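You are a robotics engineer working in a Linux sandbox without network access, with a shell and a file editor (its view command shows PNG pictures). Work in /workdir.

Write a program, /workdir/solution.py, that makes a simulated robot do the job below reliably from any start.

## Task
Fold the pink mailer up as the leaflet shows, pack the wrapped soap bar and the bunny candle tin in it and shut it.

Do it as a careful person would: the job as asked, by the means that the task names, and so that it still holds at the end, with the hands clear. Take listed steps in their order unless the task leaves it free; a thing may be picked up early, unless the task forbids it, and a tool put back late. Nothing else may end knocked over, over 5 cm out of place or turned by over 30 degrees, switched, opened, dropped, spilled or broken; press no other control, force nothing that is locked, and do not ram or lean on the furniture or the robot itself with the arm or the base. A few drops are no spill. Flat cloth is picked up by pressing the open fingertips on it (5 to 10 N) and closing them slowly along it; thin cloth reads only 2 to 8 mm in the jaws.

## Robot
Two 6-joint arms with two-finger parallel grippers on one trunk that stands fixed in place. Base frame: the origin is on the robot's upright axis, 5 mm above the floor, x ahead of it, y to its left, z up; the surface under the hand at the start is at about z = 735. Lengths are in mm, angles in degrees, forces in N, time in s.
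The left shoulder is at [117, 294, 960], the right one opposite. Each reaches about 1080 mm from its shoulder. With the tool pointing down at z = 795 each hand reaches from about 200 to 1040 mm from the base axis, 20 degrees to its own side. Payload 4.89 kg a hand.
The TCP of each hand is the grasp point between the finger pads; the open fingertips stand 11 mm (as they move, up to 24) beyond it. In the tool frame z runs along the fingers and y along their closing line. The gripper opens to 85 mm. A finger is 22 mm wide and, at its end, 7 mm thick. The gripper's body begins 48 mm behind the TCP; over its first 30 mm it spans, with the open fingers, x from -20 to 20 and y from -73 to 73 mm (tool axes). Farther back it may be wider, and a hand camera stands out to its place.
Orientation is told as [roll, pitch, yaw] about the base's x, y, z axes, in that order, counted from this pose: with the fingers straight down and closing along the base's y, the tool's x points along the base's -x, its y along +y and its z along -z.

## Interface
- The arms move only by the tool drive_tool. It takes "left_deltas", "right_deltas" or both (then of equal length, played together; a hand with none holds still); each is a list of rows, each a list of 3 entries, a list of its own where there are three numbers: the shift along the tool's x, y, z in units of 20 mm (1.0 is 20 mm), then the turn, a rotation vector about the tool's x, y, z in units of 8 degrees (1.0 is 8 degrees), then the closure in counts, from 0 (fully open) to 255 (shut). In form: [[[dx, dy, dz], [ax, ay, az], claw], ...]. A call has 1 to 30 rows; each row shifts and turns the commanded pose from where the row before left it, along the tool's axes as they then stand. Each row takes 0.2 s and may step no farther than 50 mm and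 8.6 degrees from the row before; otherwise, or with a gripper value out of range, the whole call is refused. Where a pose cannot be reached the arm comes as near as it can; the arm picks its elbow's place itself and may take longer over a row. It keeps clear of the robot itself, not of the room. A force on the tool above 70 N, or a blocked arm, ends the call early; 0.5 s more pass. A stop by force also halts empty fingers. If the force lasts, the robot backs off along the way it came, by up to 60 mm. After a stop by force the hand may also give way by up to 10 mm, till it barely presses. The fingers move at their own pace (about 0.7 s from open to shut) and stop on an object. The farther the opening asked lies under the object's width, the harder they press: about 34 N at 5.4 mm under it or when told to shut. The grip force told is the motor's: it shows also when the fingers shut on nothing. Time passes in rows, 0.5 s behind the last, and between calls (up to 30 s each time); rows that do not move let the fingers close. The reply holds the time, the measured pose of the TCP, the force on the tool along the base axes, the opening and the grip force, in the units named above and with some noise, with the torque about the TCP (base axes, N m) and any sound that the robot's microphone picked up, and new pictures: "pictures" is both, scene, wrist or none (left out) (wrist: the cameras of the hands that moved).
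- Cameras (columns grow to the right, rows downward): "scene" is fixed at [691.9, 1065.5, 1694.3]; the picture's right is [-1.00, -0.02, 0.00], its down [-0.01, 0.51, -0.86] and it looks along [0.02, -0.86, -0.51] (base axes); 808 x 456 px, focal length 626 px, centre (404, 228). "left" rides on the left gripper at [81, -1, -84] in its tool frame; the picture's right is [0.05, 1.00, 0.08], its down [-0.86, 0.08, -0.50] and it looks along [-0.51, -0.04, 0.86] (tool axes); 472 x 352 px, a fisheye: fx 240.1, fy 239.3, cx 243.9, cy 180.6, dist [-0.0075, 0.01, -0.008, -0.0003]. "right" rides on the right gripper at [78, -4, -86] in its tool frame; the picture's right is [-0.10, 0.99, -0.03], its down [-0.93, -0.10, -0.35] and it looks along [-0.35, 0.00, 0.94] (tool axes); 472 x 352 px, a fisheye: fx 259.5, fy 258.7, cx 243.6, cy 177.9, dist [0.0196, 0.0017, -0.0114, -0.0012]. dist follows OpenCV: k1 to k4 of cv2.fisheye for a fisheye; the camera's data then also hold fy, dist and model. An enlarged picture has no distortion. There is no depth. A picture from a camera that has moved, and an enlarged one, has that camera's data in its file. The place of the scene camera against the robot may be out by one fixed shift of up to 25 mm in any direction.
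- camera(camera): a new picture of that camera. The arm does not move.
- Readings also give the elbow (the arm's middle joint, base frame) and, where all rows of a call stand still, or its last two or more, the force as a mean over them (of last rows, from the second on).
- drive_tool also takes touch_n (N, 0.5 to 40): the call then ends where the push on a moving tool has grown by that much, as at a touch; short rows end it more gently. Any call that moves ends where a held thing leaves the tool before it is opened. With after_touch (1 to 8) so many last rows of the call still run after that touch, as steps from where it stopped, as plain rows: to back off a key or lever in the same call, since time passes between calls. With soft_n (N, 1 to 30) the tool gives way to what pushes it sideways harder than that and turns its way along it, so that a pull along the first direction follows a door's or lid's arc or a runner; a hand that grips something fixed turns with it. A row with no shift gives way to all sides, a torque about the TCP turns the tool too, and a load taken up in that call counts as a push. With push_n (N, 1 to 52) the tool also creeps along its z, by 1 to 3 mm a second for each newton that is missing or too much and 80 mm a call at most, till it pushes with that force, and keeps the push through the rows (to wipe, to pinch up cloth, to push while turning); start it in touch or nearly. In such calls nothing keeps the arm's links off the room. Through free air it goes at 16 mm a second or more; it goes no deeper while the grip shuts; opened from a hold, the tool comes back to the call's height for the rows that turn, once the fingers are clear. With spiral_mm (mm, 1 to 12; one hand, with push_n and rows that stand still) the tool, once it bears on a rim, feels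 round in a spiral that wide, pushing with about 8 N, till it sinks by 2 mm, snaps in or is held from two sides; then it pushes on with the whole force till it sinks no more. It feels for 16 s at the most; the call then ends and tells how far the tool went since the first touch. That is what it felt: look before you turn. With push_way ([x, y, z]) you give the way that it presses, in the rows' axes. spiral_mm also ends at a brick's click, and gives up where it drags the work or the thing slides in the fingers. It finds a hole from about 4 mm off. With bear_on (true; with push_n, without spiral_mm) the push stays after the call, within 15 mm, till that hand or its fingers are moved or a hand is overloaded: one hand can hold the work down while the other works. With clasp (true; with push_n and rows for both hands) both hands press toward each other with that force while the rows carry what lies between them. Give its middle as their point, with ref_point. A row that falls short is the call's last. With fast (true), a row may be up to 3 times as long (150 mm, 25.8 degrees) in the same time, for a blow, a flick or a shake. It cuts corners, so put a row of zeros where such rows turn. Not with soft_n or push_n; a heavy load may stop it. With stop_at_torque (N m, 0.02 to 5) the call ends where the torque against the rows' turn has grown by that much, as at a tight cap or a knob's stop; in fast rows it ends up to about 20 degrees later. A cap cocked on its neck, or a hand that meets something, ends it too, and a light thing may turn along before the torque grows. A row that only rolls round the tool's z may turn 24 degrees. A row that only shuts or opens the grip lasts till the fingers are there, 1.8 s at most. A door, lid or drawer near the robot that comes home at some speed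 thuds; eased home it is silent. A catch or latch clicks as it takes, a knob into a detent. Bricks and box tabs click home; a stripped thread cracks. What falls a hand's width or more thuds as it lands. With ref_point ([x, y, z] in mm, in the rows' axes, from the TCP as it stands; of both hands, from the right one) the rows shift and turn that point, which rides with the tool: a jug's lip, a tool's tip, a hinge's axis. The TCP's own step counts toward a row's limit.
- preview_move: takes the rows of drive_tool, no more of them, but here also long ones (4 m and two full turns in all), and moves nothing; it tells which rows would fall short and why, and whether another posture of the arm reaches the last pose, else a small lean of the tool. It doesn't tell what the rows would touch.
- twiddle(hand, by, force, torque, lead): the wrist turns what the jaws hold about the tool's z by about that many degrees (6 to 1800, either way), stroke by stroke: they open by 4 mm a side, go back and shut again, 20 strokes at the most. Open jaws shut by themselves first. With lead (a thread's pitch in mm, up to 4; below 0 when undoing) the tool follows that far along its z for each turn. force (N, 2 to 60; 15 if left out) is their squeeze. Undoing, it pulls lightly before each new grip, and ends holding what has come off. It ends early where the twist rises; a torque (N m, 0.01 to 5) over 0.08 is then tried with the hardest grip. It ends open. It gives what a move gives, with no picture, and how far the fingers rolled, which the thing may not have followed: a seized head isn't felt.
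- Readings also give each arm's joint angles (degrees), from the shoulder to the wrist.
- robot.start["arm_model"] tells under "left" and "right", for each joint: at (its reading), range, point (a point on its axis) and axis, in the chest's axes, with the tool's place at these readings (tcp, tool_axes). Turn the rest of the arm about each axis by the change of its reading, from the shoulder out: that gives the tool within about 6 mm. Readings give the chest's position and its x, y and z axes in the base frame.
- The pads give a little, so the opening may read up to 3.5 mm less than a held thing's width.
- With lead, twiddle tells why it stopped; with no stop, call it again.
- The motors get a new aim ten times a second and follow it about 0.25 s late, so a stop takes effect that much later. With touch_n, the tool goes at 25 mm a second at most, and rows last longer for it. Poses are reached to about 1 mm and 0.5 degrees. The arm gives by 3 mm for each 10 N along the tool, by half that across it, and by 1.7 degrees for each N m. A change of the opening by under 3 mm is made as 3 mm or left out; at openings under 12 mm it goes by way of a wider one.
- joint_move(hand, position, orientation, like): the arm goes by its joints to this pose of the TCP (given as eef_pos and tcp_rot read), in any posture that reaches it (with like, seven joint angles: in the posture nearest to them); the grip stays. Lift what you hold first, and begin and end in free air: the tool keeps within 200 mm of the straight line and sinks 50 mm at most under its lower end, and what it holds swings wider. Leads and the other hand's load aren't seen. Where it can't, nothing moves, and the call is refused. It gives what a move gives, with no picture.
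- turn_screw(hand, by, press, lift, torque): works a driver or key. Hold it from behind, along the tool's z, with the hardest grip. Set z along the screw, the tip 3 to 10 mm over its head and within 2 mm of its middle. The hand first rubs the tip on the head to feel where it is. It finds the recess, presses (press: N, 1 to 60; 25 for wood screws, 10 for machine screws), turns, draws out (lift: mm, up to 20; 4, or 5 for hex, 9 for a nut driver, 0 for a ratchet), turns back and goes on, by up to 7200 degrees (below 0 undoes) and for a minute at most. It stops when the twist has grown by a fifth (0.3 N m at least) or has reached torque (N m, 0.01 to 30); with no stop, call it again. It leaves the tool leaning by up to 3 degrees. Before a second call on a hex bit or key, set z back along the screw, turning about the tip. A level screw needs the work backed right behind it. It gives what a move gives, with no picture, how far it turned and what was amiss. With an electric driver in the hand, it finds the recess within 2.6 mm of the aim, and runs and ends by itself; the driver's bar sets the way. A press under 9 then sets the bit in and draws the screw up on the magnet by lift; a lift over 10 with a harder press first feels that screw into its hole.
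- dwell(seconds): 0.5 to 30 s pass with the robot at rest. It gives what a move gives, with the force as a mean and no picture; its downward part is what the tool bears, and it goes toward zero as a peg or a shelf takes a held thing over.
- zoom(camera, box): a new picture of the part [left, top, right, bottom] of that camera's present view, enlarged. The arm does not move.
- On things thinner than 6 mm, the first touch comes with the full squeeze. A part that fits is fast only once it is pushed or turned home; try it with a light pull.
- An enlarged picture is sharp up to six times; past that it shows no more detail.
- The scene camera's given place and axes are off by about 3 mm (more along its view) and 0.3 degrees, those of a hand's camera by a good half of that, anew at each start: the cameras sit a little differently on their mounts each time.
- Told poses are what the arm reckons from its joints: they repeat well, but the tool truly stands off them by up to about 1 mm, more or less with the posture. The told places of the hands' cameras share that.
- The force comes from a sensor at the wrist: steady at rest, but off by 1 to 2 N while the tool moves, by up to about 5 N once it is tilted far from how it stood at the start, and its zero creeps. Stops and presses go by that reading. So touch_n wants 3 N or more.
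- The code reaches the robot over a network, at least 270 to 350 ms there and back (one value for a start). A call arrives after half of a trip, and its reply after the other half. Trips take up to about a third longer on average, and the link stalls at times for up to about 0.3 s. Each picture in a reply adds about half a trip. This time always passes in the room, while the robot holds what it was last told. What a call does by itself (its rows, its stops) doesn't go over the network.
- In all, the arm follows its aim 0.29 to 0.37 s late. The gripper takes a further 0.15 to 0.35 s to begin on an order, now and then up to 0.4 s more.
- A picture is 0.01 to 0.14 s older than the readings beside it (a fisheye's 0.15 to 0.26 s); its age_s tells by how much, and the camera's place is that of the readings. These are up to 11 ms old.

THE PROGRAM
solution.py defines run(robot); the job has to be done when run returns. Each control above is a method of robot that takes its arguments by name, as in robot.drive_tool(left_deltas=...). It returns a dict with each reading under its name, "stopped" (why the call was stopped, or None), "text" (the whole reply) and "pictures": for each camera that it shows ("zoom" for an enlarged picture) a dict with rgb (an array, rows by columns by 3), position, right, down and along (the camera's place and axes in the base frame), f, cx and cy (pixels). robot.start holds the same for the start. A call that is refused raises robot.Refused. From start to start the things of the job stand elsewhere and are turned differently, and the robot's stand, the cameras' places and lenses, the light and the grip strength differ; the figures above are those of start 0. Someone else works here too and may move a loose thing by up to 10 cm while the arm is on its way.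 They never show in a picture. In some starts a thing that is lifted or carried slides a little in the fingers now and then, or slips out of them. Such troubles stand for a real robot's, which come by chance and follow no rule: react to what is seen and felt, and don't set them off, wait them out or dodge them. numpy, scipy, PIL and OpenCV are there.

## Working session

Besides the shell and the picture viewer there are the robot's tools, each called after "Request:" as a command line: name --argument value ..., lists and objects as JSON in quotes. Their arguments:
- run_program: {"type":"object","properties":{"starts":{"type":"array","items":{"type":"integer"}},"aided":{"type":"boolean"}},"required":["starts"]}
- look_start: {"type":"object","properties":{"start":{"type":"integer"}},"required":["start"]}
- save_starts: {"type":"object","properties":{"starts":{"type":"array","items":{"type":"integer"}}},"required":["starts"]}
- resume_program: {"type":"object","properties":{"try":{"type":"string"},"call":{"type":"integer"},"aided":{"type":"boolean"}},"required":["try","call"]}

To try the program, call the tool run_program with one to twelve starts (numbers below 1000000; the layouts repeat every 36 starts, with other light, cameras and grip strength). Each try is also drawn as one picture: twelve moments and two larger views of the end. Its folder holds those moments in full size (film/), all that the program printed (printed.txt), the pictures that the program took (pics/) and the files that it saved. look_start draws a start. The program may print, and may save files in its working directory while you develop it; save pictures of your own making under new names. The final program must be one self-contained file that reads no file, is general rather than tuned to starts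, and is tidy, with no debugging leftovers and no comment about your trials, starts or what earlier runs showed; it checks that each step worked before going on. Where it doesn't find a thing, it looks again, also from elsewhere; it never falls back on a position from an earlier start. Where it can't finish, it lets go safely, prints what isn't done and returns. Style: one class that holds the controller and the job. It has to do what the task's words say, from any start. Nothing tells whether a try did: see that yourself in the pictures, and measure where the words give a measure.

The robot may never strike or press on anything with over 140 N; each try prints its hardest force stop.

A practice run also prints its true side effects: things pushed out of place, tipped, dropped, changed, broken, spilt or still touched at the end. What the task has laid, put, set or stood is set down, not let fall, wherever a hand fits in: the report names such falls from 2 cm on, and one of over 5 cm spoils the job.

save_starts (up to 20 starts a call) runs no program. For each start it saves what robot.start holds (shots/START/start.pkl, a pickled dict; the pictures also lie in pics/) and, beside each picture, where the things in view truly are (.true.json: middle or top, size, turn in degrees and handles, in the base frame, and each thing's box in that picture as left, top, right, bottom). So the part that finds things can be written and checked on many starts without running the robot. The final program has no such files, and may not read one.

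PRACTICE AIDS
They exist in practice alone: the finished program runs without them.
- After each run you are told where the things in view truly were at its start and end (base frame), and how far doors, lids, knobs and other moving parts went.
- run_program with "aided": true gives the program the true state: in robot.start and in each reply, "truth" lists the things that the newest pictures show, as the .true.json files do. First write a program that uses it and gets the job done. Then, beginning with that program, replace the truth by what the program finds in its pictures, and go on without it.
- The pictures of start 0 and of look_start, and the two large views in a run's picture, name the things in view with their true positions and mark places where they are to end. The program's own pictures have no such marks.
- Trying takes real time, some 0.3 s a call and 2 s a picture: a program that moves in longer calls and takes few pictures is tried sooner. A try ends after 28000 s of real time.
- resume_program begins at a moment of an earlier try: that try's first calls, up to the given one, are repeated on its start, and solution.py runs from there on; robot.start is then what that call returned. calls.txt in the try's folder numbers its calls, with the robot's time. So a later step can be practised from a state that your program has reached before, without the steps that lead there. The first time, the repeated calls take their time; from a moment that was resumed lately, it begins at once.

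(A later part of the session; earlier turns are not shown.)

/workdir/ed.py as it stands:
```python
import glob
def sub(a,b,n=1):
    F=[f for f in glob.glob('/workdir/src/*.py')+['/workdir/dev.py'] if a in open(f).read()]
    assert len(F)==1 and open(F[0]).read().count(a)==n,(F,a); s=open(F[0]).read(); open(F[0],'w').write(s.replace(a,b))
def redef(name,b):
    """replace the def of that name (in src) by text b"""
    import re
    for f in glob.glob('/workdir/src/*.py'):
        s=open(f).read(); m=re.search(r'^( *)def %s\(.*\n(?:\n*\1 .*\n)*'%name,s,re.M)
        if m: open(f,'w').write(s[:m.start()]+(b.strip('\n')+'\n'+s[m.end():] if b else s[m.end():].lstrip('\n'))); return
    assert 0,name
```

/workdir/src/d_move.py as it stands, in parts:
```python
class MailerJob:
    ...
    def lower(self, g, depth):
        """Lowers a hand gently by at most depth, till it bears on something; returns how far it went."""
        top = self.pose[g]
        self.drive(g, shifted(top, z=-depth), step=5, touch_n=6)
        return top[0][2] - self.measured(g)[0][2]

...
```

View /workdir/v/b.png

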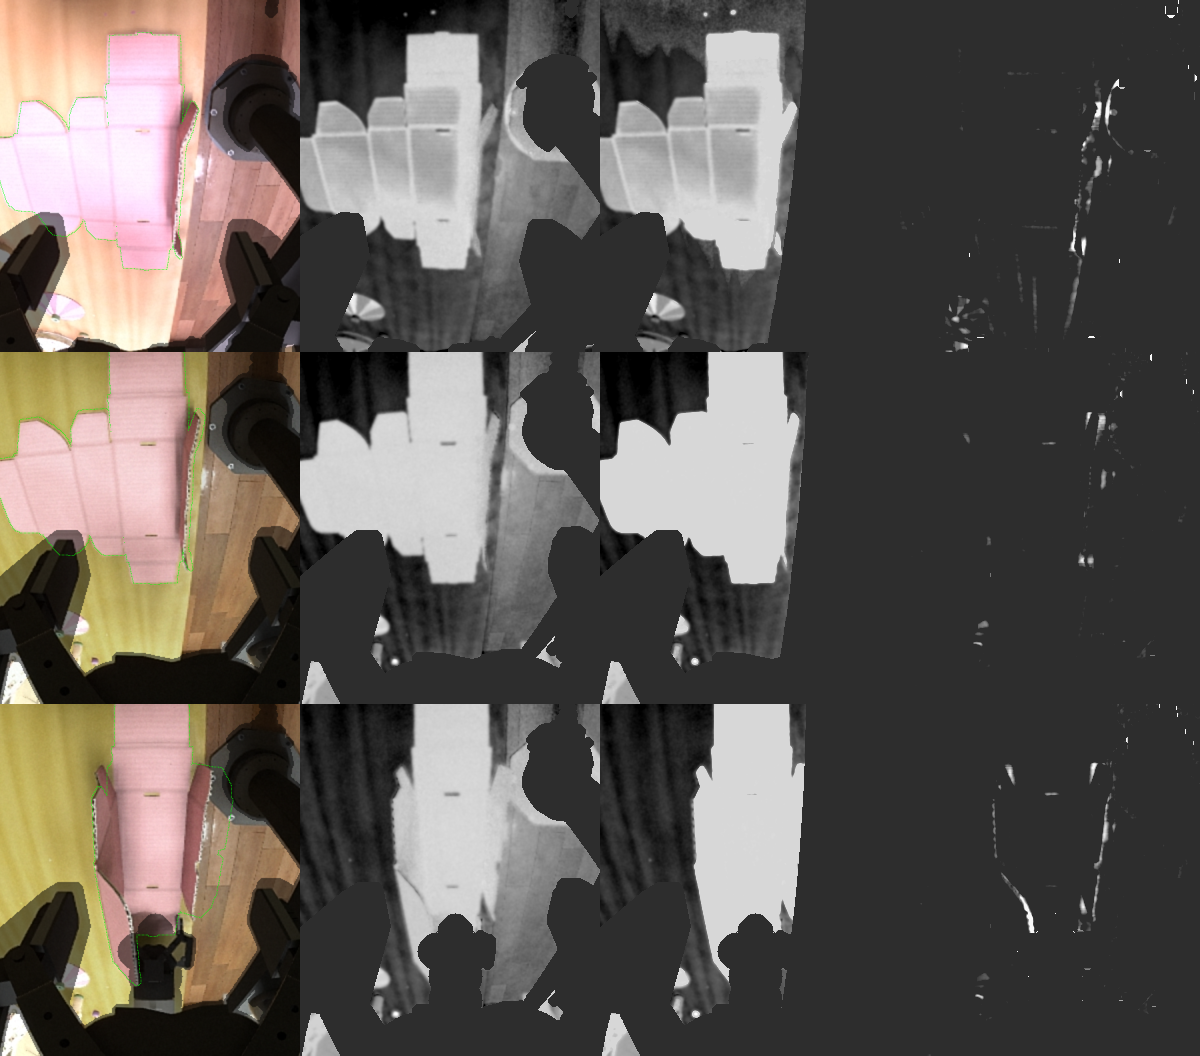

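```bash
cd /workdir && grep -B14 -A3 'not in the jaws' runs/046_start19/log.txt | sed 's/  */ /g' | cut -c1-200; echo; grep -B12 -A3 'not in the jaws' runs/045_start5/log.txt | sed 's/  */ /g'| cut -c1-200
```

```text
#23 fold_front_wall:1123 r e[0 1 0] F[1 0 0] o85 fw=88 lfe=-12 
 scan ft 96
 fit#24 n1 q1.00 | P@[-2.2 1.3 1.2] y-0.0 t0 fw=88 lfe=-12
#25 rise:651 l e[0 1 0] F[ 0 -1 1] o0 rfe=-12 
== 2 move the mailer to a free spot #0 call 25 t62 cpu5 [ 640.2 -445.8 747.8 58. ]
 spot 1 [ 563.6 -198.7 746.1 -97.5] [225. 550.] 1
 plan tin [ 689.7 -201.4 746.1 90. ] room25 g1 [-60. 10. -17.3] [418.3 140.6 59. ]
#26 approach:1300 r e[0 0 0] F[ 0 1 -1] o85 l e[0 0 0] F[0 0 0] o0 
#27 approach:1301 r e[0 0 0] F[1 1 0] o85 
 plan tin [ 693. -197.4 747.8 90. ] room25 g1 [-60. 10. -17.3] [418.3 140.6 59. ]
#29 take:1318 r e[ 0 0 -1] F[ 1 -2 2] o85 B@[185.8 126.9 8.2] y-36.0 t0 
#30 take:1319 r e[1 0 1] F[ 1 -1 2] o85 B@[180.9 130.9 8.2] y-36.0 t0 
#31 grip:644 r e[0 0 1] F[ 1 -2 2] o37 
#32 grip:644 r e[0 0 1] F[ 1 -1 1] o85 
FAIL 2 RuntimeError('the tin is not in the jaws')
#33 withdraw:706 r e[0 0 0] F[ 0 -1 1] o85 
#34 rise:651 r e[0 0 0] F[ 1 -1 1] o85 
== 2 move the mailer to a free spot #1 call 34 t92 cpu10 [ 640.2 -445.8 747.8 58. ]

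 contents 4174 9.0 59.0
== 11 make room for the tin #0 call 204 t582 cpu23 [ 540.8 -130.4 744.6 -88.9]
== 12 pack the tin #0 call 204 t582 cpu23 [ 540.8 -130.4 744.6 -88.9]
 plan tin [ 595.1 -506.8 740.3 116.6] room25 g1 [150. -22.5 13. ] [215. -18.9 60.9]
 plan tin [ 595.1 -506.8 740.3 116.6] room25 g1 [150. -22.5 13. ] [215. -18.9 60.9]
#205 approach:1296 r e[ 0 0 -1] F[ 0 1 -1] o85 l e[0 0 0] F[ 0 -1 0] o85 
#206 approach:1297 r e[0 0 0] F[ 0 1 -1] o85 
 plan tin [ 595.3 -499.8 744.6 180. ] room25 g1 [180. -26. 0.] [215. -18.9 60.9]
#208 take:1312 r e[0 0 0] F[1 0 1] o85 B@[395.8 110.6 8.4] y-52.1 t0 
#209 take:1313 r e[ 0 -1 1] F[1 1 0] o85 
#210 grip:641 r e[ 0 -1 1] F[1 1 0] o37 
#211 grip:641 r e[ 0 -1 1] F[1 1 0] o85 
FAIL 12 RuntimeError('the tin is not in the jaws')
#212 withdraw:703 r e[-1 0 0] F[ 1 0 -1] o85 
#213 rise:648 r e[ 0 -1 0] F[1 0 0] o85 
#214 gather:667 r e[0 0 1] F[0 1 0] o85 l e[0 0 0] F[ 0 -1 0] o85 
```

```bash
cd /workdir && RETRY=2 ./mk
```

```text
(no output)
```

Request:
run_program --starts '[14,21,22,23,24,25,26,27]' --aided true

```text
start 14: the program ran to its end; ended at 842 s after 303 calls; force stops 0; side effects: none; picture: runs/047_start14/film.png
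truly, at the start (base frame, mm): pink mailer middle [798.0, 41.0, 739.0], turned 157.0 degrees; wrapped soap bar middle [725.0, -272.0, 748.0], turned -95.0 degrees; pink mailer inside top [796.0, 37.0, 740.0], turned 157.0 degrees; bunny candle tin middle [786.0, 203.0, 747.0], turned 128.0 degrees; striped carousel roof middle [630.0, 500.0, 760.0], turned -59.0 degrees; pink mailer tuck flap middle [704.0, -183.0, 739.0], turned to -0.0 degrees (shut 90.0, open 0.0); pink mailer right inner wall middle [619.0, 116.0, 739.0], turned to -0.0 degrees (shut 90.0, open 0.0); pink mailer right lid wing middle [637.0, -70.0, 739.0], turned to 0.0 degrees (shut 90.0, open 0.0); pink mailer right wall top middle [651.0, 103.0, 739.0], turned to -0.0 degrees (shut 90.0, open 0.0); pink mailer right front ear middle [726.0, 159.0, 739.0], turned to -0.0 degrees (shut 90.0, open 0.0); pink mailer right outer wall middle [683.0, 89.0, 739.0], turned to -0.0 degrees (shut 90.0, open 0.0); pink mailer lid middle [734.0, -111.0, 739.0], turned to -0.0 degrees (shut 90.0, open 0.0); pink mailer right back ear middle [663.0, 9.0, 739.0], turned to 0.0 degrees (shut 90.0, open 0.0); flowered carousel column middle [549.0, 670.0, 790.0], turned -31.0 degrees
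truly, at the end (base frame, mm): pink mailer left wall top middle [469.0, 100.0, 802.0], turned to 93.1 degrees (shut 90.0, open 0.0); pink mailer right wall top middle [512.0, -75.0, 802.0], turned to 91.5 degrees (shut 90.0, open 0.0); pink mailer left lid wing middle [473.0, 91.0, 776.0], turned to 93.8 degrees (shut 90.0, open 0.0); pink mailer right lid wing middle [511.0, -65.0, 776.0], turned to 95.8 degrees (shut 90.0, open 0.0); pink mailer left outer wall middle [468.0, 103.0, 770.0], turned to 89.6 degrees (shut 90.0, open 0.0); pink mailer right outer wall middle [513.0, -78.0, 770.0], turned to 89.6 degrees (shut 90.0, open 0.0); pink mailer left inner wall middle [470.0, 96.0, 771.0], turned to 86.3 degrees (shut 90.0, open 0.0); pink mailer right inner wall middle [511.0, -72.0, 771.0], turned to 87.8 degrees (shut 90.0, open 0.0); pink mailer lid middle [491.0, 12.0, 799.0], turned to 91.4 degrees (shut 90.0, open 0.0); pink mailer front wall middle [440.0, 0.0, 770.0], turned to 89.2 degrees (shut 90.0, open 0.0); pink mailer tuck flap middle [443.0, 1.0, 769.0], turned to 88.2 degrees (shut 90.0, open 0.0); pink mailer back wall middle [540.0, 25.0, 770.0], turned to 91.2 degrees (shut 90.0, open 0.0)
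truly, parts that move: pink mailer tuck flap turns from 90 (shut) to 0 (open) degrees: -0 at the start, -0 to 119.9 on the way, 88.2 at the end; pink mailer right inner wall turns from 90 (shut) to 0 (open) degrees: -0 at the start, -0 to 136 on the way, 87.8 at the end; pink mailer right lid wing turns from 90 (shut) to 0 (open) degrees: 0 at the start, 0 to 166.5 on the way, 95.8 at the end; pink mailer right wall top turns from 90 (shut) to 0 (open) degrees: -0 at the start, -0.8 to 94.9 on the way, 91.5 at the end; pink mailer right front ear turns from 90 (shut) to 0 (open) degrees: -0 at the start, -46.7 to 168.9 on the way, 89.4 at the end; pink mailer right outer wall turns from 90 (shut) to 0 (open) degrees: -0 at the start, -0 to 90.5 on the way, 89.6 at the end; pink mailer lid turns from 90 (shut) to 0 (open) degrees: -0 at the start, -9.2 to 91.4 on the way, 91.4 at the end; pink mailer right back ear turns from 90 (shut) to 0 (open) degrees: 0 at the start, -44.1 to 158.9 on the way, 89.4 at the end
The mailer is packed and shut.

start 21: the program ran to its end; ended at 761 s after 282 calls; force stops 0; side effects: none; picture: runs/047_start21/film.png
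truly, at the start (base frame, mm): pink mailer middle [803.0, -181.0, 750.0], turned 26.0 degrees; wrapped soap bar middle [921.0, -378.0, 759.0], turned -93.0 degrees; pink mailer inside top [801.0, -177.0, 752.0], turned 26.0 degrees; bunny candle tin middle [913.0, 230.0, 757.0], turned 149.0 degrees; pink mailer left inner wall middle [628.0, -265.0, 750.0], turned to -0.0 degrees (shut 90.0, open 0.0); pink mailer left wall top middle [658.0, -250.0, 750.0], turned to -0.0 degrees (shut 90.0, open 0.0); pink mailer left outer wall middle [690.0, -235.0, 750.0], turned to -0.0 degrees (shut 90.0, open 0.0); pink mailer left front ear middle [736.0, -303.0, 750.0], turned to -0.0 degrees (shut 90.0, open 0.0); flowered carousel column middle [664.0, 528.0, 803.0], turned -33.0 degrees; pink mailer left back ear middle [666.0, -156.0, 750.0], turned to 0.0 degrees (shut 90.0, open 0.0); pink mailer left lid wing middle [637.0, -78.0, 750.0], turned to 0.0 degrees (shut 90.0, open 0.0); pink mailer front wall middle [838.0, -256.0, 750.0], turned to 0.0 degrees (shut 90.0, open 0.0); pink mailer back wall middle [767.0, -106.0, 750.0], turned to -0.0 degrees (shut 90.0, open 0.0)
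truly, at the end (base frame, mm): pink mailer right wall top middle [473.0, -152.0, 813.0], turned to 93.0 degrees (shut 90.0, open 0.0); pink mailer left wall top middle [459.0, 28.0, 813.0], turned to 94.0 degrees (shut 90.0, open 0.0); pink mailer left lid wing middle [461.0, 19.0, 788.0], turned to 92.4 degrees (shut 90.0, open 0.0); pink mailer right lid wing middle [473.0, -142.0, 788.0], turned to 93.9 degrees (shut 90.0, open 0.0); pink mailer right outer wall middle [473.0, -155.0, 782.0], turned to 89.6 degrees (shut 90.0, open 0.0); pink mailer left outer wall middle [459.0, 31.0, 782.0], turned to 89.6 degrees (shut 90.0, open 0.0); pink mailer right inner wall middle [472.0, -148.0, 782.0], turned to 86.3 degrees (shut 90.0, open 0.0); pink mailer left inner wall middle [459.0, 24.0, 782.0], turned to 85.3 degrees (shut 90.0, open 0.0); pink mailer lid middle [466.0, -62.0, 811.0], turned to 91.4 degrees (shut 90.0, open 0.0); pink mailer front wall middle [414.0, -66.0, 782.0], turned to 89.2 degrees (shut 90.0, open 0.0); pink mailer back wall middle [516.0, -58.0, 782.0], turned to 91.2 degrees (shut 90.0, open 0.0)
truly, parts that move: pink mailer left inner wall turns from 90 (shut) to 0 (open) degrees: -0 at the start, -0 to 130.7 on the way, 85.3 at the end; pink mailer left wall top turns from 90 (shut) to 0 (open) degrees: -0 at the start, -0.7 to 94.4 on the way, 94 at the end; pink mailer left outer wall turns from 90 (shut) to 0 (open) degrees: -0 at the start, -0.2 to 90.5 on the way, 89.6 at the end; pink mailer left front ear turns from 90 (shut) to 0 (open) degrees: -0 at the start, -32 to 161.1 on the way, 89.4 at the end; pink mailer left back ear turns from 90 (shut) to 0 (open) degrees: 0 at the start, -39.4 to 154.9 on the way, 89.5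 at the end; pink mailer left lid wing turns from 90 (shut) to 0 (open) degrees: 0 at the start, -0.3 to 162.4 on the way, 92.4 at the end; pink mailer front wall turns from 90 (shut) to 0 (open) degrees: 0 at the start, 0 to 149.6 on the way, 89.2 at the end; pink mailer back wall turns from 90 (shut) to 0 (open) degrees: -0 at the start, -0 to 151.2 on the way, 91.2 at the end
The mailer is packed and shut.

start 22: the program ran to its end; ended at 814 s after 288 calls; force stops 0; side effects: none; picture: runs/047_start22/film.png
truly, at the start (base frame, mm): pink mailer middle [782.0, -11.0, 740.0], turned 36.0 degrees; wrapped soap bar middle [958.0, -259.0, 750.0], turned 111.0 degrees; pink mailer inside top [779.0, -8.0, 742.0], turned 36.0 degrees; bunny candle tin middle [837.0, 240.0, 748.0], turned 170.0 degrees; pink mailer tuck flap middle [640.0, 185.0, 740.0], turned to -0.0 degrees (shut 90.0, open 0.0); pink mailer lid middle [686.0, 122.0, 740.0], turned to -0.0 degrees (shut 90.0, open 0.0); pink mailer left lid wing middle [600.0, 61.0, 740.0], turned to 0.0 degrees (shut 90.0, open 0.0); pink mailer left inner wall middle [624.0, -124.0, 740.0], turned to -0.0 degrees (shut 90.0, open 0.0); pink mailer left wall top middle [652.0, -105.0, 740.0], turned to -0.0 degrees (shut 90.0, open 0.0); pink mailer right lid wing middle [771.0, 184.0, 740.0], turned to 0.0 degrees (shut 90.0, open 0.0); pink mailer back wall middle [733.0, 56.0, 740.0], turned to -0.0 degrees (shut 90.0, open 0.0); pink mailer left outer wall middle [680.0, -84.0, 740.0], turned to -0.0 degrees (shut 90.0, open 0.0); pink mailer left back ear middle [643.0, -11.0, 740.0], turned to 0.0 degrees (shut 90.0, open 0.0); pink mailer left front ear middle [738.0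, -143.0, 740.0], turned to -0.0 degrees (shut 90.0, open 0.0); pink mailer right back ear middle [825.0, 121.0, 740.0], turned to 0.0 degrees (shut 90.0, open 0.0); pink mailer right outer wall middle [883.0, 62.0, 740.0], turned to -0.0 degrees (shut 90.0, open 0.0)
truly, at the end (base frame, mm): pink mailer left wall top middle [607.0, 180.0, 803.0], turned to 93.2 degrees (shut 90.0, open 0.0); pink mailer right wall top middle [612.0, -1.0, 803.0], turned to 91.7 degrees (shut 90.0, open 0.0); pink mailer left lid wing middle [609.0, 170.0, 778.0], turned to 93.5 degrees (shut 90.0, open 0.0); pink mailer right lid wing middle [614.0, 9.0, 778.0], turned to 94.3 degrees (shut 90.0, open 0.0); pink mailer left outer wall middle [607.0, 183.0, 772.0], turned to 89.6 degrees (shut 90.0, open 0.0); pink mailer right outer wall middle [612.0, -4.0, 772.0], turned to 89.6 degrees (shut 90.0, open 0.0); pink mailer left inner wall middle [607.0, 176.0, 772.0], turned to 86.1 degrees (shut 90.0, open 0.0); pink mailer right inner wall middle [612.0, 3.0, 772.0], turned to 87.7 degrees (shut 90.0, open 0.0); pink mailer lid middle [610.0, 89.0, 801.0], turned to 91.4 degrees (shut 90.0, open 0.0); pink mailer front wall middle [558.0, 88.0, 771.0], turned to 89.2 degrees (shut 90.0, open 0.0); pink mailer tuck flap middle [561.0, 88.0, 771.0], turned to 88.1 degrees (shut 90.0, open 0.0); pink mailer back wall middle [661.0, 91.0, 772.0], turned to 91.2 degrees (shut 90.0, open 0.0); striped carousel roof middle [690.0, 516.0, 762.0], turned -103.0 degrees
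truly, parts that move: pink mailer tuck flap turns from 90 (shut) to 0 (open) degrees: -0 at the start, -0 to 119.5 on the way, 88.1 at the end; pink mailer lid turns from 90 (shut) to 0 (open) degrees: -0 at the start, -9.9 to 91.5 on the way, 91.4 at the end; pink mailer left lid wing turns from 90 (shut) to 0 (open) degrees: 0 at the start, -0.2 to 162.1 on the way, 93.5 at the end; pink mailer left inner wall turns from 90 (shut) to 0 (open) degrees: -0 at the start, -0 to 132.1 on the way, 86.1 at the end; pink mailer left wall top turns from 90 (shut) to 0 (open) degrees: -0 at the start, -0.8 to 94.5 on the way, 93.2 at the end; pink mailer right lid wing turns from 90 (shut) to 0 (open) degrees: 0 at the start, 0 to 163.6 on the way, 94.3 at the end; pink mailer back wall turns from 90 (shut) to 0 (open) degrees: -0 at the start, -0 to 152.5 on the way, 91.2 at the end; pink mailer left outer wall turns from 90 (shut) to 0 (open) degrees: -0 at the start, -0 to 90.5 on the way, 89.6 at the end
Could not move the mailer to a free spot: the tin is not in the jaws.
The mailer is packed and shut.

start 23: the program ran to its end; ended at 864 s after 327 calls; force stops 0; side effects: none; picture: runs/047_start23/film.png
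truly, at the start (base frame, mm): pink mailer middle [769.0, -299.0, 738.0], turned 108.0 degrees; wrapped soap bar middle [731.0, -16.0, 747.0], turned 140.0 degrees; pink mailer inside top [765.0, -300.0, 739.0], turned 108.0 degrees; bunny candle tin middle [698.0, -532.0, 745.0], turned -82.0 degrees; pink mailer tuck flap middle [539.0, -375.0, 738.0], turned to -0.0 degrees (shut 90.0, open 0.0); pink mailer right inner wall middle [708.0, -115.0, 738.0], turned to -0.0 degrees (shut 90.0, open 0.0); pink mailer lid middle [613.0, -351.0, 738.0], turned to -0.0 degrees (shut 90.0, open 0.0); pink mailer right lid wing middle [580.0, -251.0, 738.0], turned to 0.0 degrees (shut 90.0, open 0.0); pink mailer right wall top middle [718.0, -147.0, 738.0], turned to -0.0 degrees (shut 90.0, open 0.0); pink mailer left lid wing middle [646.0, -450.0, 738.0], turned to 0.0 degrees (shut 90.0, open 0.0); pink mailer right back ear middle [656.0, -218.0, 738.0], turned to 0.0 degrees (shut 90.0, open 0.0); pink mailer right outer wall middle [729.0, -180.0, 738.0], turned to -0.0 degrees (shut 90.0, open 0.0); striped carousel roof middle [727.0, 290.0, 760.0], turned -43.0 degrees; pink mailer back wall middle [690.0, -325.0, 738.0], turned to -0.0 degrees (shut 90.0, open 0.0)
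truly, at the end (base frame, mm): pink mailer left wall top middle [520.0, -60.0, 800.0], turned to 93.2 degrees (shut 90.0, open 0.0); pink mailer right wall top middle [506.0, -240.0, 800.0], turned to 93.0 degrees (shut 90.0, open 0.0); pink mailer left lid wing middle [521.0, -71.0, 775.0], turned to 94.5 degrees (shut 90.0, open 0.0); pink mailer right lid wing middle [508.0, -230.0, 775.0], turned to 95.0 degrees (shut 90.0, open 0.0); pink mailer left outer wall middle [521.0, -57.0, 769.0], turned to 89.6 degrees (shut 90.0, open 0.0); pink mailer right outer wall middle [506.0, -244.0, 769.0], turned to 89.6 degrees (shut 90.0, open 0.0); pink mailer left inner wall middle [520.0, -64.0, 770.0], turned to 86.1 degrees (shut 90.0, open 0.0); pink mailer right inner wall middle [506.0, -236.0, 770.0], turned to 86.3 degrees (shut 90.0, open 0.0); pink mailer lid middle [514.0, -150.0, 798.0], turned to 91.4 degrees (shut 90.0, open 0.0); pink mailer front wall middle [461.0, -146.0, 769.0], turned to 89.2 degrees (shut 90.0, open 0.0); pink mailer tuck flap middle [464.0, -147.0, 768.0], turned to 88.2 degrees (shut 90.0, open 0.0); pink mailer back wall middle [564.0, -154.0, 769.0], turned to 91.1 degrees (shut 90.0, open 0.0)
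truly, parts that move: pink mailer tuck flap turns from 90 (shut) to 0 (open) degrees: -0 at the start, -0 to 117.5 on the way, 88.2 at the end; pink mailer right inner wall turns from 90 (shut) to 0 (open) degrees: -0 at the start, -0 to 130.6 on the way, 86.3 at the end; pink mailer lid turns from 90 (shut) to 0 (open) degrees: -0 at the start, -2.3 to 91.5 on the way, 91.4 at the end; pink mailer right lid wing turns from 90 (shut) to 0 (open) degrees: 0 at the start, 0 to 167 on the way, 95 at the end; pink mailer right wall top turns from 90 (shut) to 0 (open) degrees: -0 at the start, -0.8 to 94.9 on the way, 93 at the end; pink mailer left lid wing turns from 90 (shut) to 0 (open) degrees: 0 at the start, 0 to 166.1 on the way, 94.5 at the end; pink mailer right back ear turns from 90 (shut) to 0 (open) degrees: 0 at the start, -22.2 to 156.8 on the way, 89.4 at the end; pink mailer right outer wall turns from 90 (shut) to 0 (open) degrees: -0 at the start, -0.1 to 90.4 on the way, 89.6 at the end
Could not pack the soap: the load has slipped out of the jaws.
Could not pack the soap: the soap did not go down to the mailer's floor.
The mailer is packed and shut.

start 24: the program ran to its end; ended at 788 s after 286 calls; force stops 0; side effects: none; picture: runs/047_start24/film.png
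truly, at the start (base frame, mm): pink mailer middle [767.0, -218.0, 750.0], turned 64.0 degrees; wrapped soap bar middle [892.0, 27.0, 759.0], turned 173.0 degrees; pink mailer inside top [763.0, -216.0, 752.0], turned 64.0 degrees; bunny candle tin middle [874.0, -503.0, 758.0], turned -32.0 degrees; pink mailer left back ear middle [645.0, -284.0, 750.0], turned to 0.0 degrees (shut 90.0, open 0.0); pink mailer left inner wall middle [683.0, -392.0, 750.0], turned to -0.0 degrees (shut 90.0, open 0.0); pink mailer left lid wing middle [573.0, -241.0, 750.0], turned to 0.0 degrees (shut 90.0, open 0.0); pink mailer left wall top middle [698.0, -362.0, 750.0], turned to -0.0 degrees (shut 90.0, open 0.0); pink mailer left outer wall middle [713.0, -330.0, 750.0], turned to -0.0 degrees (shut 90.0, open 0.0); pink mailer right lid wing middle [665.0, -52.0, 750.0], turned to 0.0 degrees (shut 90.0, open 0.0); pink mailer lid middle [619.0, -146.0, 750.0], turned to -0.0 degrees (shut 90.0, open 0.0); pink mailer back wall middle [692.0, -182.0, 750.0], turned to -0.0 degrees (shut 90.0, open 0.0); pink mailer left front ear middle [792.0, -355.0, 750.0], turned to -0.0 degrees (shut 90.0, open 0.0); pink mailer tuck flap middle [549.0, -113.0, 750.0], turned to -0.0 degrees (shut 90.0, open 0.0); pink mailer right back ear middle [743.0, -81.0, 750.0], turned to 0.0 degrees (shut 90.0, open 0.0); pink mailer front wall middle [842.0, -254.0, 750.0], turned to 0.0 degrees (shut 90.0, open 0.0)
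truly, at the end (base frame, mm): pink mailer right wall top middle [573.0, -221.0, 813.0], turned to 91.9 degrees (shut 90.0, open 0.0); pink mailer left wall top middle [581.0, -41.0, 813.0], turned to 92.7 degrees (shut 90.0, open 0.0); pink mailer right lid wing middle [575.0, -211.0, 788.0], turned to 94.4 degrees (shut 90.0, open 0.0); pink mailer left lid wing middle [582.0, -51.0, 788.0], turned to 93.9 degrees (shut 90.0, open 0.0); pink mailer right outer wall middle [573.0, -224.0, 782.0], turned to 89.6 degrees (shut 90.0, open 0.0); pink mailer right inner wall middle [573.0, -217.0, 782.0], turned to 87.5 degrees (shut 90.0, open 0.0); pink mailer left outer wall middle [581.0, -37.0, 782.0], turned to 89.6 degrees (shut 90.0, open 0.0); pink mailer left inner wall middle [581.0, -45.0, 782.0], turned to 86.6 degrees (shut 90.0, open 0.0); pink mailer lid middle [577.0, -131.0, 811.0], turned to 91.4 degrees (shut 90.0, open 0.0); pink mailer front wall middle [525.0, -129.0, 782.0], turned to 89.2 degrees (shut 90.0, open 0.0); pink mailer back wall middle [628.0, -133.0, 782.0], turned to 91.2 degrees (shut 90.0, open 0.0)
truly, parts that move: pink mailer left back ear turns from 90 (shut) to 0 (open) degrees: 0 at the start, -43.9 to 156.8 on the way, 89.5 at the end; pink mailer left inner wall turns from 90 (shut) to 0 (open) degrees: -0 at the start, -0 to 133.4 on the way, 86.6 at the end; pink mailer left lid wing turns from 90 (shut) to 0 (open) degrees: 0 at the start, -0.3 to 163 on the way, 93.9 at the end; pink mailer left wall top turns from 90 (shut) to 0 (open) degrees: -0 at the start, -0.8 to 94 on the way, 92.7 at the end; pink mailer left outer wall turns from 90 (shut) to 0 (open) degrees: -0 at the start, -0.1 to 90.5 on the way,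 89.6 at the end; pink mailer right lid wing turns from 90 (shut) to 0 (open) degrees: 0 at the start, 0 to 165.9 on the way, 94.4 at the end; pink mailer lid turns from 90 (shut) to 0 (open) degrees: -0 at the start, -8.7 to 91.4 on the way, 91.4 at the end; pink mailer back wall turns from 90 (shut) to 0 (open) degrees: -0 at the start, -0 to 152.1 on the way, 91.2 at the end
The mailer is packed and shut.

start 25: the program ran to its end; ended at 873 s after 313 calls; force stops 0; side effects: none; picture: runs/047_start25/film.png
truly, at the start (base frame, mm): pink mailer middle [727.0, 15.0, 746.0], turned -88.0 degrees; wrapped soap bar middle [894.0, -317.0, 754.0], turned 80.0 degrees; pink mailer inside top [731.0, 15.0, 747.0], turned -88.0 degrees; bunny candle tin middle [934.0, 290.0, 754.0], turned -136.0 degrees; pink mailer right inner wall middle [733.0, -178.0, 746.0], turned to -0.0 degrees (shut 90.0, open 0.0); pink mailer right wall top middle [732.0, -145.0, 746.0], turned to -0.0 degrees (shut 90.0, open 0.0); pink mailer right front ear middle [649.0, -100.0, 746.0], turned to -0.0 degrees (shut 90.0, open 0.0); flowered carousel column middle [604.0, 628.0, 797.0], turned -51.0 degrees; pink mailer right outer wall middle [731.0, -110.0, 746.0], turned to -0.0 degrees (shut 90.0, open 0.0); pink mailer right back ear middle [812.0, -95.0, 746.0], turned to 0.0 degrees (shut 90.0, open 0.0); pink mailer front wall middle [645.0, 13.0, 746.0], turned to 0.0 degrees (shut 90.0, open 0.0); pink mailer right lid wing middle [895.0, -85.0, 746.0], turned to 0.0 degrees (shut 90.0, open 0.0); pink mailer back wall middle [810.0, 18.0, 746.0], turned to -0.0 degrees (shut 90.0, open 0.0); striped carousel roof middle [694.0, 520.0, 767.0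], turned -116.0 degrees
truly, at the end (base frame, mm): pink mailer left wall top middle [605.0, 204.0, 809.0], turned to 93.4 degrees (shut 90.0, open 0.0); pink mailer right wall top middle [614.0, 24.0, 809.0], turned to 91.0 degrees (shut 90.0, open 0.0); pink mailer left lid wing middle [607.0, 194.0, 784.0], turned to 95.6 degrees (shut 90.0, open 0.0); pink mailer right lid wing middle [615.0, 34.0, 783.0], turned to 94.3 degrees (shut 90.0, open 0.0); pink mailer left outer wall middle [605.0, 208.0, 778.0], turned to 89.6 degrees (shut 90.0, open 0.0); pink mailer right outer wall middle [615.0, 21.0, 778.0], turned to 89.6 degrees (shut 90.0, open 0.0); pink mailer left inner wall middle [605.0, 201.0, 778.0], turned to 86.0 degrees (shut 90.0, open 0.0); pink mailer right inner wall middle [614.0, 28.0, 778.0], turned to 88.3 degrees (shut 90.0, open 0.0); pink mailer lid middle [610.0, 114.0, 806.0], turned to 91.4 degrees (shut 90.0, open 0.0); pink mailer front wall middle [558.0, 112.0, 777.0], turned to 89.2 degrees (shut 90.0, open 0.0); pink mailer back wall middle [661.0, 117.0, 777.0], turned to 91.2 degrees (shut 90.0, open 0.0); striped carousel roof middle [694.0, 520.0, 767.0], turned -116.0 degrees; flowered carousel column middle [604.0, 628.0, 797.0], turned -51.0 degrees
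truly, parts that move: pink mailer right inner wall turns from 90 (shut) to 0 (open) degrees: -0 at the start, -0 to 133.9 on the way, 88.3 at the end; pink mailer right wall top turns from 90 (shut) to 0 (open) degrees: -0 at the start, -0.8 to 94.6 on the way, 91 at the end; pink mailer right front ear turns from 90 (shut) to 0 (open) degrees: -0 at the start, -54.7 to 172 on the way, 89.8 at the end; pink mailer right outer wall turns from 90 (shut) to 0 (open) degrees: -0 at the start, -0 to 90.6 on the way, 89.6 at the end; pink mailer right back ear turns from 90 (shut) to 0 (open) degrees: 0 at the start, -42.8 to 156.9 on the way, 89.5 at the end; pink mailer front wall turns from 90 (shut) to 0 (open) degrees: 0 at the start, 0 to 155.4 on the way, 89.2 at the end; pink mailer right lid wing turns from 90 (shut) to 0 (open) degrees: 0 at the start, 0 to 163.8 on the way, 94.3 at the end; pink mailer back wall turns from 90 (shut) to 0 (open) degrees: -0 at the start, -0.1 to 151.8 on the way, 91.2 at the end
Could not pack the soap: the load has slipped out of the jaws.
The mailer is packed and shut.

start 26: the program ran to its end; ended at 797 s after 294 calls; force stops 0; side effects: none; picture: runs/047_start26/film.png
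truly, at the start (base frame, mm): pink mailer middle [681.0, -260.0, 751.0], turned 52.0 degrees; wrapped soap bar middle [807.0, -452.0, 759.0], turned -44.0 degrees; pink mailer inside top [678.0, -257.0, 752.0], turned 52.0 degrees; bunny candle tin middle [665.0, 42.0, 758.0], turned -8.0 degrees; pink mailer right lid wing middle [615.0, -76.0, 751.0], turned to 0.0 degrees (shut 90.0, open 0.0); pink mailer tuck flap middle [489.0, -112.0, 751.0], turned to -0.0 degrees (shut 90.0, open 0.0); pink mailer left lid wing middle [487.0, -243.0, 751.0], turned to 0.0 degrees (shut 90.0, open 0.0); pink mailer left back ear middle [548.0, -299.0, 751.0], turned to 0.0 degrees (shut 90.0, open 0.0); pink mailer left inner wall middle [563.0, -414.0, 751.0], turned to -0.0 degrees (shut 90.0, open 0.0); pink mailer left wall top middle [584.0, -387.0, 751.0], turned to -0.0 degrees (shut 90.0, open 0.0); pink mailer right back ear middle [685.0, -121.0, 751.0], turned to 0.0 degrees (shut 90.0, open 0.0); pink mailer lid middle [551.0, -160.0, 751.0], turned to -0.0 degrees (shut 90.0, open 0.0); pink mailer left outer wall middle [605.0, -359.0, 751.0], turned to -0.0 degrees (shut 90.0, open 0.0); pink mailer back wall middle [615.0, -209.0, 751.0], turned to -0.0 degrees (shut 90.0, open 0.0); pink mailer left front ear middle [677.0, -399.0, 751.0], turned to -0.0 degrees (shut 90.0, open 0.0); pink mailer right inner wall middle [799.0, -106.0, 751.0], turned to -0.0 degrees (shut 90.0, open 0.0)
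truly, at the end (base frame, mm): pink mailer right wall top middle [559.0, -135.0, 814.0], turned to 92.1 degrees (shut 90.0, open 0.0); pink mailer left wall top middle [560.0, 45.0, 814.0], turned to 92.8 degrees (shut 90.0, open 0.0); pink mailer left lid wing middle [561.0, 36.0, 789.0], turned to 93.1 degrees (shut 90.0, open 0.0); pink mailer right lid wing middle [560.0, -125.0, 789.0], turned to 94.6 degrees (shut 90.0, open 0.0); pink mailer right outer wall middle [559.0, -138.0, 783.0], turned to 89.6 degrees (shut 90.0, open 0.0); pink mailer left outer wall middle [560.0, 49.0, 783.0], turned to 89.6 degrees (shut 90.0, open 0.0); pink mailer right inner wall middle [559.0, -131.0, 783.0], turned to 87.3 degrees (shut 90.0, open 0.0); pink mailer left inner wall middle [560.0, 41.0, 783.0], turned to 86.5 degrees (shut 90.0, open 0.0); pink mailer lid middle [560.0, -45.0, 812.0], turned to 91.4 degrees (shut 90.0, open 0.0); pink mailer front wall middle [507.0, -45.0, 782.0], turned to 89.2 degrees (shut 90.0, open 0.0); pink mailer back wall middle [610.0, -45.0, 783.0], turned to 91.2 degrees (shut 90.0, open 0.0); striped carousel roof middle [767.0, 367.0, 775.0], turned -96.0 degrees
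truly, parts that move: pink mailer right lid wing turns from 90 (shut) to 0 (open) degrees: 0 at the start, 0 to 164 on the way, 94.6 at the end; pink mailer tuck flap turns from 90 (shut) to 0 (open) degrees: -0 at the start, -0 to 117.8 on the way, 88.2 at the end; pink mailer left lid wing turns from 90 (shut) to 0 (open) degrees: 0 at the start, -0.3 to 163.5 on the way, 93.1 at the end; pink mailer left back ear turns from 90 (shut) to 0 (open) degrees: 0 at the start, -43.6 to 158.1 on the way, 89.5 at the end; pink mailer left inner wall turns from 90 (shut) to 0 (open) degrees: -0 at the start, -0 to 131.9 on the way, 86.5 at the end; pink mailer left wall top turns from 90 (shut) to 0 (open) degrees: -0 at the start, -0.8 to 94.1 on the way, 92.8 at the end; pink mailer right back ear turns from 90 (shut) to 0 (open) degrees: 0 at the start, -43.6 to 157.2 on the way, 89.5 at the end; pink mailer lid turns from 90 (shut) to 0 (open) degrees: -0 at the start, -8.7 to 91.5 on the way, 91.4 at the end
The mailer is packed and shut.

start 27: the program ran to its end; ended at 742 s after 281 calls; force stops 0; side effects: none; picture: runs/047_start27/film.png
truly, at the start (base frame, mm): pink mailer middle [702.0, -160.0, 739.0], turned -44.0 degrees; wrapped soap bar middle [824.0, -506.0, 747.0], turned -52.0 degrees; pink mailer inside top [705.0, -157.0, 740.0], turned -44.0 degrees; bunny candle tin middle [757.0, 185.0, 747.0], turned -170.0 degrees; pink mailer left lid wing middle [740.0, 31.0, 739.0], turned to 0.0 degrees (shut 90.0, open 0.0); pink mailer right front ear middle [727.0, -297.0, 739.0], turned to -0.0 degrees (shut 90.0, open 0.0); pink mailer left back ear middle [677.0, -23.0, 739.0], turned to 0.0 degrees (shut 90.0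, open 0.0); pink mailer left inner wall middle [562.0, -26.0, 739.0], turned to -0.0 degrees (shut 90.0, open 0.0); pink mailer left wall top middle [587.0, -49.0, 739.0], turned to -0.0 degrees (shut 90.0, open 0.0); pink mailer left outer wall middle [612.0, -73.0, 739.0], turned to -0.0 degrees (shut 90.0, open 0.0); pink mailer front wall middle [645.0, -220.0, 739.0], turned to 0.0 degrees (shut 90.0, open 0.0); pink mailer lid middle [816.0, -41.0, 739.0], turned to -0.0 degrees (shut 90.0, open 0.0); pink mailer right wall top middle [817.0, -271.0, 739.0], turned to -0.0 degrees (shut 90.0, open 0.0); pink mailer right inner wall middle [842.0, -294.0, 739.0], turned to -0.0 degrees (shut 90.0, open 0.0); pink mailer right outer wall middle [792.0, -246.0, 739.0], turned to -0.0 degrees (shut 90.0, open 0.0); pink mailer back wall middle [760.0, -100.0, 739.0], turned to -0.0 degrees (shut 90.0, open 0.0)
truly, at the end (base frame, mm): pink mailer right wall top middle [547.0, -158.0, 802.0], turned to 92.4 degrees (shut 90.0, open 0.0); pink mailer left wall top middle [550.0, 23.0, 802.0], turned to 93.4 degrees (shut 90.0, open 0.0); pink mailer left lid wing middle [551.0, 13.0, 777.0], turned to 92.4 degrees (shut 90.0, open 0.0); pink mailer right lid wing middle [549.0, -148.0, 777.0], turned to 94.2 degrees (shut 90.0, open 0.0); pink mailer left outer wall middle [550.0, 26.0, 771.0], turned to 89.6 degrees (shut 90.0, open 0.0); pink mailer right outer wall middle [547.0, -161.0, 771.0], turned to 89.6 degrees (shut 90.0, open 0.0); pink mailer right inner wall middle [547.0, -154.0, 771.0], turned to 87.0 degrees (shut 90.0, open 0.0); pink mailer left inner wall middle [550.0, 19.0, 771.0], turned to 86.0 degrees (shut 90.0, open 0.0); pink mailer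 lid middle [549.0, -68.0, 800.0], turned to 91.4 degrees (shut 90.0, open 0.0); pink mailer front wall middle [497.0, -67.0, 770.0], turned to 89.2 degrees (shut 90.0, open 0.0); pink mailer back wall middle [599.0, -68.0, 770.0], turned to 91.2 degrees (shut 90.0, open 0.0)
truly, parts that move: pink mailer left lid wing turns from 90 (shut) to 0 (open) degrees: 0 at the start, 0 to 162.4 on the way, 92.4 at the end; pink mailer right front ear turns from 90 (shut) to 0 (open) degrees: -0 at the start, -48.9 to 159.4 on the way, 89.4 at the end; pink mailer left back ear turns from 90 (shut) to 0 (open) degrees: 0 at the start, -46 to 157.3 on the way, 89.5 at the end; pink mailer left inner wall turns from 90 (shut) to 0 (open) degrees: -0 at the start, -0 to 139.6 on the way, 86 at the end; pink mailer left wall top turns from 90 (shut) to 0 (open) degrees: -0 at the start, -0.8 to 94.8 on the way, 93.4 at the end; pink mailer left outer wall turns from 90 (shut) to 0 (open) degrees: -0 at the start, -0 to 90.5 on the way, 89.6 at the end; pink mailer front wall turns from 90 (shut) to 0 (open) degrees: 0 at the start, 0 to 153.8 on the way, 89.2 at the end; pink mailer lid turns from 90 (shut) to 0 (open) degrees: -0 at the start, -3.8 to 91.5 on the way, 91.4 at the end
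The mailer is packed and shut.
```

```bash
cd /workdir && cp solution.py /workdir/v/sol_047.py; sed -n '/^== 10/,/^== 13/p' runs/047_start23/log.txt | grep -E 'W@|B@|P@|==|FAIL|plan|contents|!' | sed 's/  */ /g; s/\[ /[/g' | cut -c1-170; echo; sed -n '/^== 10/,/^== 12/p' runs/047_start25/log.txt | grep -E 'W@|==|FAIL|contents|!' | sed 's/  */ /g; s/\[ /[/g' | cut -c1-170
```

```text
== 10 pack the soap #0 call 202 t549 cpu22 [519.8 -152.1 735.2 -94.9]
 plan soap [784.9 74.3 735.2 -64. ] room18 g-1 [116. -9.6 19.8] [-215. -17.7 63.9]
 plan soap [784.9 74.3 735.2 -64. ] room18 g-1 [116. -9.6 19.8] [-215. -17.7 63.9]
 plan soap [786.5 74.1 735.2 116.6] room19 g-1 [116.6 -9.8 19.7] [-215. -17.7 63.9]
 ! 209 stopped in row 16 (left hand): the held thing left the tool; the comma
#209 convey:1338 l e[0 0 0] F[1 -1 0] o36 W@[-226.6 78.1 11.8] y-110.1 t0 
FAIL 10 RuntimeError('the load has slipped out of the jaws')
 fit#214 n2 q0.91 ld:-0 | P@[-0.5 -0.8 2.8] y-0.0 t0 lfe=89 liw=86 low=90 lwt=93 rfe=89 riw=86 row=90 rwt=93 tf=34
== 10 pack the soap #1 call 214 t579 cpu23 [519.8 -152.6 735.2 -95. ]
#215 contents:1023 r e[0 0 0] F[0 0 0] o85 l e[0 0 0] F[0 0 0] o0 
#217 contents:1023 r e[0 0 0] F[0 0 0] o85 l e[0 0 0] F[0 0 0] o0 
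 fit#218 n2 q0.92 ld:-0 | P@[0.2 -1.2 2.8] y-0.0 t0 bw=89 fw=89 lbe=89 lfe=89 liw=86 low=90 lwt=93 rwt=93 tf=34
 contents 0
 plan soap [560.5 64.8 735.2 167.5] room25 g-1 [167.5 -25.4 5.6] [-215. -19. 64.]
 plan soap [560.5 64.8 735.2 167.5] room25 g-1 [167.5 -25.4 5.6] [-215. -19. 64.]
 plan soap [616.9 67.4 735.2 155.2] room25 g-1 [155.2 -20. 9.2] [-215. -17.7 63.9]
 plan soap [616.8 67.4 735.2 155.2] room25 g-1 [155.2 -20. 9.2] [-215. -17.7 63.9]
#229 convey:1338 l e[0 0 0] F[1 -1 0] o46 W@[-214.8 -10. 47.8] y-90.0 t0 
#230 convey:1338 l e[0 0 -1] F[2 -1 0] o46 W@[35.1 1.8 85.8] y-90.0 t14 
 ! 231 stopped in row 14 (left hand): the force on the tool changed by as muc
#231 lower:695 l e[0 0 0] F[2 -2 1] o46 W@[37.1 2. 21.8] y-91.0 t14 
#232 convey:1338 l e[0 0 0] F[2 -2 0] o46 W@[-214.8 -10. 37.8] y-90.0 t3 
FAIL 10 RuntimeError("the soap did not go down to the mailer's floor")
 ! 233 stopped in row 7 (left hand): the force on the tool changed by as much
#233 lower:695 l e[0 0 0] F[1 -1 1] o46 W@[-214.8 -10. 13.8] y-90.0 t3 
#234 grip:649 l e[0 0 0] F[1 -1 1] o62 W@[-214.8 -11. 11.8] y-90.0 t0 
 fit#239 n2 q0.94 ld:-0 | P@[0.4 -0.6 2.8] y-0.1 t0 lfe=89 liw=86 low=90 lwt=93 rfe=89 riw=86 row=90 rwt=93 tf=34
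== 10 pack the soap #2 call 239 t640 cpu27 [520.7 -152.6 735.2 -94.9]
#240 contents:1023 r e[0 0 0] F[0 0 1] o85 l e[0 0 0] F[1 0 0] o0 
#242 contents:1023 r e[0 0 0] F[0 0 0] o85 l e[0 0 0] F[1 0 0] o0 
 fit#243 n2 q0.94 ld:0 | P@[0.6 -1.4 2.8] y-0.2 t0 bw=89 fw=89 lbe=89 lfe=89 liw=86 low=90 lwt=93 rwt=93 tf=34
 contents 0
 plan soap [528.4 63.3 735.2 174.8] room25 g1 [174.8 -25.9 2.3] [-215. -19. 64.]
 plan soap [528.4 63.3 735.2 174.8] room25 g1 [174.8 -25.9 2.3] [-215. -19. 64.]
 plan soap [527.5 63.3 735.2 175.6] room25 g1 [175.6 -25.9 2. ] [-215. -19. 64.]
#250 convey:1338 r e[-1 1 -1] F[-1 0 0] o47 W@[-215.5 -8.5 46.8] y-91.2 t0 
#251 convey:1338 r e[0 0 0] F[-1 -1 0] o47 W@[-34.8 2.7 89.8] y-91.2 t14 
 ! 252 stopped in row 16 (right hand): the force on the tool changed by as mu
#252 lower:695 r e[0 0 0] F[0 -1 3] o47 W@[-34.9 3.7 20.8] y-91.2 t14 
#253 grip:649 r e[1 -1 0] F[-1 0 2] o56 W@[-35.8 2.6 14.8] y-90.2 t0 
#256 contents:1023 r e[2 0 0] F[0 -1 0] o85 l e[0 0 -1] F[0 -1 0] o0 
#258 contents:1023 r e[0 0 0] F[0 0 0] o85 l e[0 0 -1] F[0 -1 0] o0 
 fit#259 n2 q0.93 ld:0 | P@[0.8 -1.1 2.8] y-0.3 t0 bw=90 fw=89 lbe=89 lfe=89 liw=86 low=90 lwt=93 rwt=93 tf=34
 contents 3560 -60.0 -15.0
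== 11 make room for the tin #0 call 259 t690 cpu29 [521.2 -153.3 735.2 -94.7]
== 12 pack the tin #0 call 259 t690 cpu29 [521.2 -153.3 735.2 -94.7]
 plan tin [697.5 -536.3 735.7 90. ] room25 g1 [150. -22.5 13. ] [215. -18.9 60.9]
 plan tin [697.5 -536.3 735.7 90. ] room25 g1 [150. -22.5 13. ] [215. -18.9 60.9]
 plan tin [697. -530.8 735.2 90. ] room25 g1 [150. -22.5 13. ] [215. -18.9 60.9]
#266 convey:1338 r e[0 0 -1] F[-1 0 0] o54 B@[215.1 -8.5 45.8] y37.7 t0 
#267 convey:1338 r e[0 -1 0] F[-1 -1 0] o54 B@[34.6 2.7 88.8] y38.7 t13 
 ! 268 stopped in row 16 (right hand): the force on the tool changed by as mu
#268 lower:695 r e[0 0 0] F[0 0 2] o54 B@[33.5 3.6 18.8] y38.7 t13 
#269 grip:649 r e[0 0 0] F[-1 0 1] o64 B@[33.6 2.6 12.8] y38.7 t0 P@[-1.2 -1.3 2.8] y-0.3 t0 W@[-38.7 2.7 14.8] y-90.3 t0 
#272 contents:1023 r e[-1 0 0] F[-1 -1 0] o85 l e[0 0 0] F[1 -1 0] o0 
#274 contents:1023 r e[0 0 0] F[0 0 1] o85 l e[0 0 0] F[1 -1 1] o0 
 fit#275 n2 q0.94 ld:-0 | P@[0.5 -1.6 2.8] y-0.2 t0 bw=90 fw=89 lbe=89 lfe=89 liw=86 low=90 lwt=93 rwt=93 tf=34
 contents 5565 -60.0 57.0
== 13 fold the lid's right wing #0 call 275 t731 cpu31 [521.7 -151.7 735.2 -94.8]

== 10 pack the soap #0 call 208 t585 cpu22 [610.6 114.3 743.3 -87.2]
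 ! 216 stopped in row 24 (right hand): the held thing left the tool; the comm
#216 convey:1338 r e[0 0 0] F[0 0 -1] o36 W@[308.8 103.5 10.7] y-132.8 t0 
FAIL 10 RuntimeError('the load has slipped out of the jaws')
== 10 pack the soap #1 call 221 t624 cpu23 [610.4 114.5 743.3 -87.3]
#222 contents:1023 r e[-1 -1 0] F[-1 0 -1] o0 l e[0 0 0] F[0 0 1] o85 
#224 contents:1023 r e[-1 -1 0] F[-1 0 -1] o0 l e[0 0 0] F[0 -1 0] o85 
 contents 0
#236 convey:1338 r e[1 0 0] F[1 0 -2] o48 W@[215.5 -10.2 45.7] y-89.6 t0 
#237 convey:1338 r e[0 0 0] F[0 -1 -2] o48 W@[-34.2 2. 88.7] y-89.6 t14 
 ! 238 stopped in row 16 (right hand): the force on the tool changed by as mu
#238 lower:695 r e[0 0 0] F[0 -1 0] o48 W@[-35.2 3. 19.7] y-89.6 t14 
#239 grip:649 r e[0 0 0] F[0 -1 -1] o57 W@[-38.2 3.1 13.7] y-89.6 t0 
#242 contents:1023 r e[1 0 -1] F[0 -1 -1] o85 l e[0 0 0] F[1 0 1] o0 
#244 contents:1023 r e[0 0 0] F[0 0 -1] o85 l e[0 0 0] F[1 0 1] o0 
 contents 3599 -61.0 -16.0
== 11 make room for the tin #0 call 245 t682 cpu25 [609.8 114.4 743.3 -87.4]
== 12 pack the tin #0 call 245 t682 cpu25 [609.8 114.4 743.3 -87.4]
```

```bash
cd /workdir && python3 -c "
from ed import *
sub('if self.lower(g, 79) < 60:','if self.lower(g, 79) < (52 if self.packed else 40):')" && RETRY=2 ./mk
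```

```text
(no output)
```

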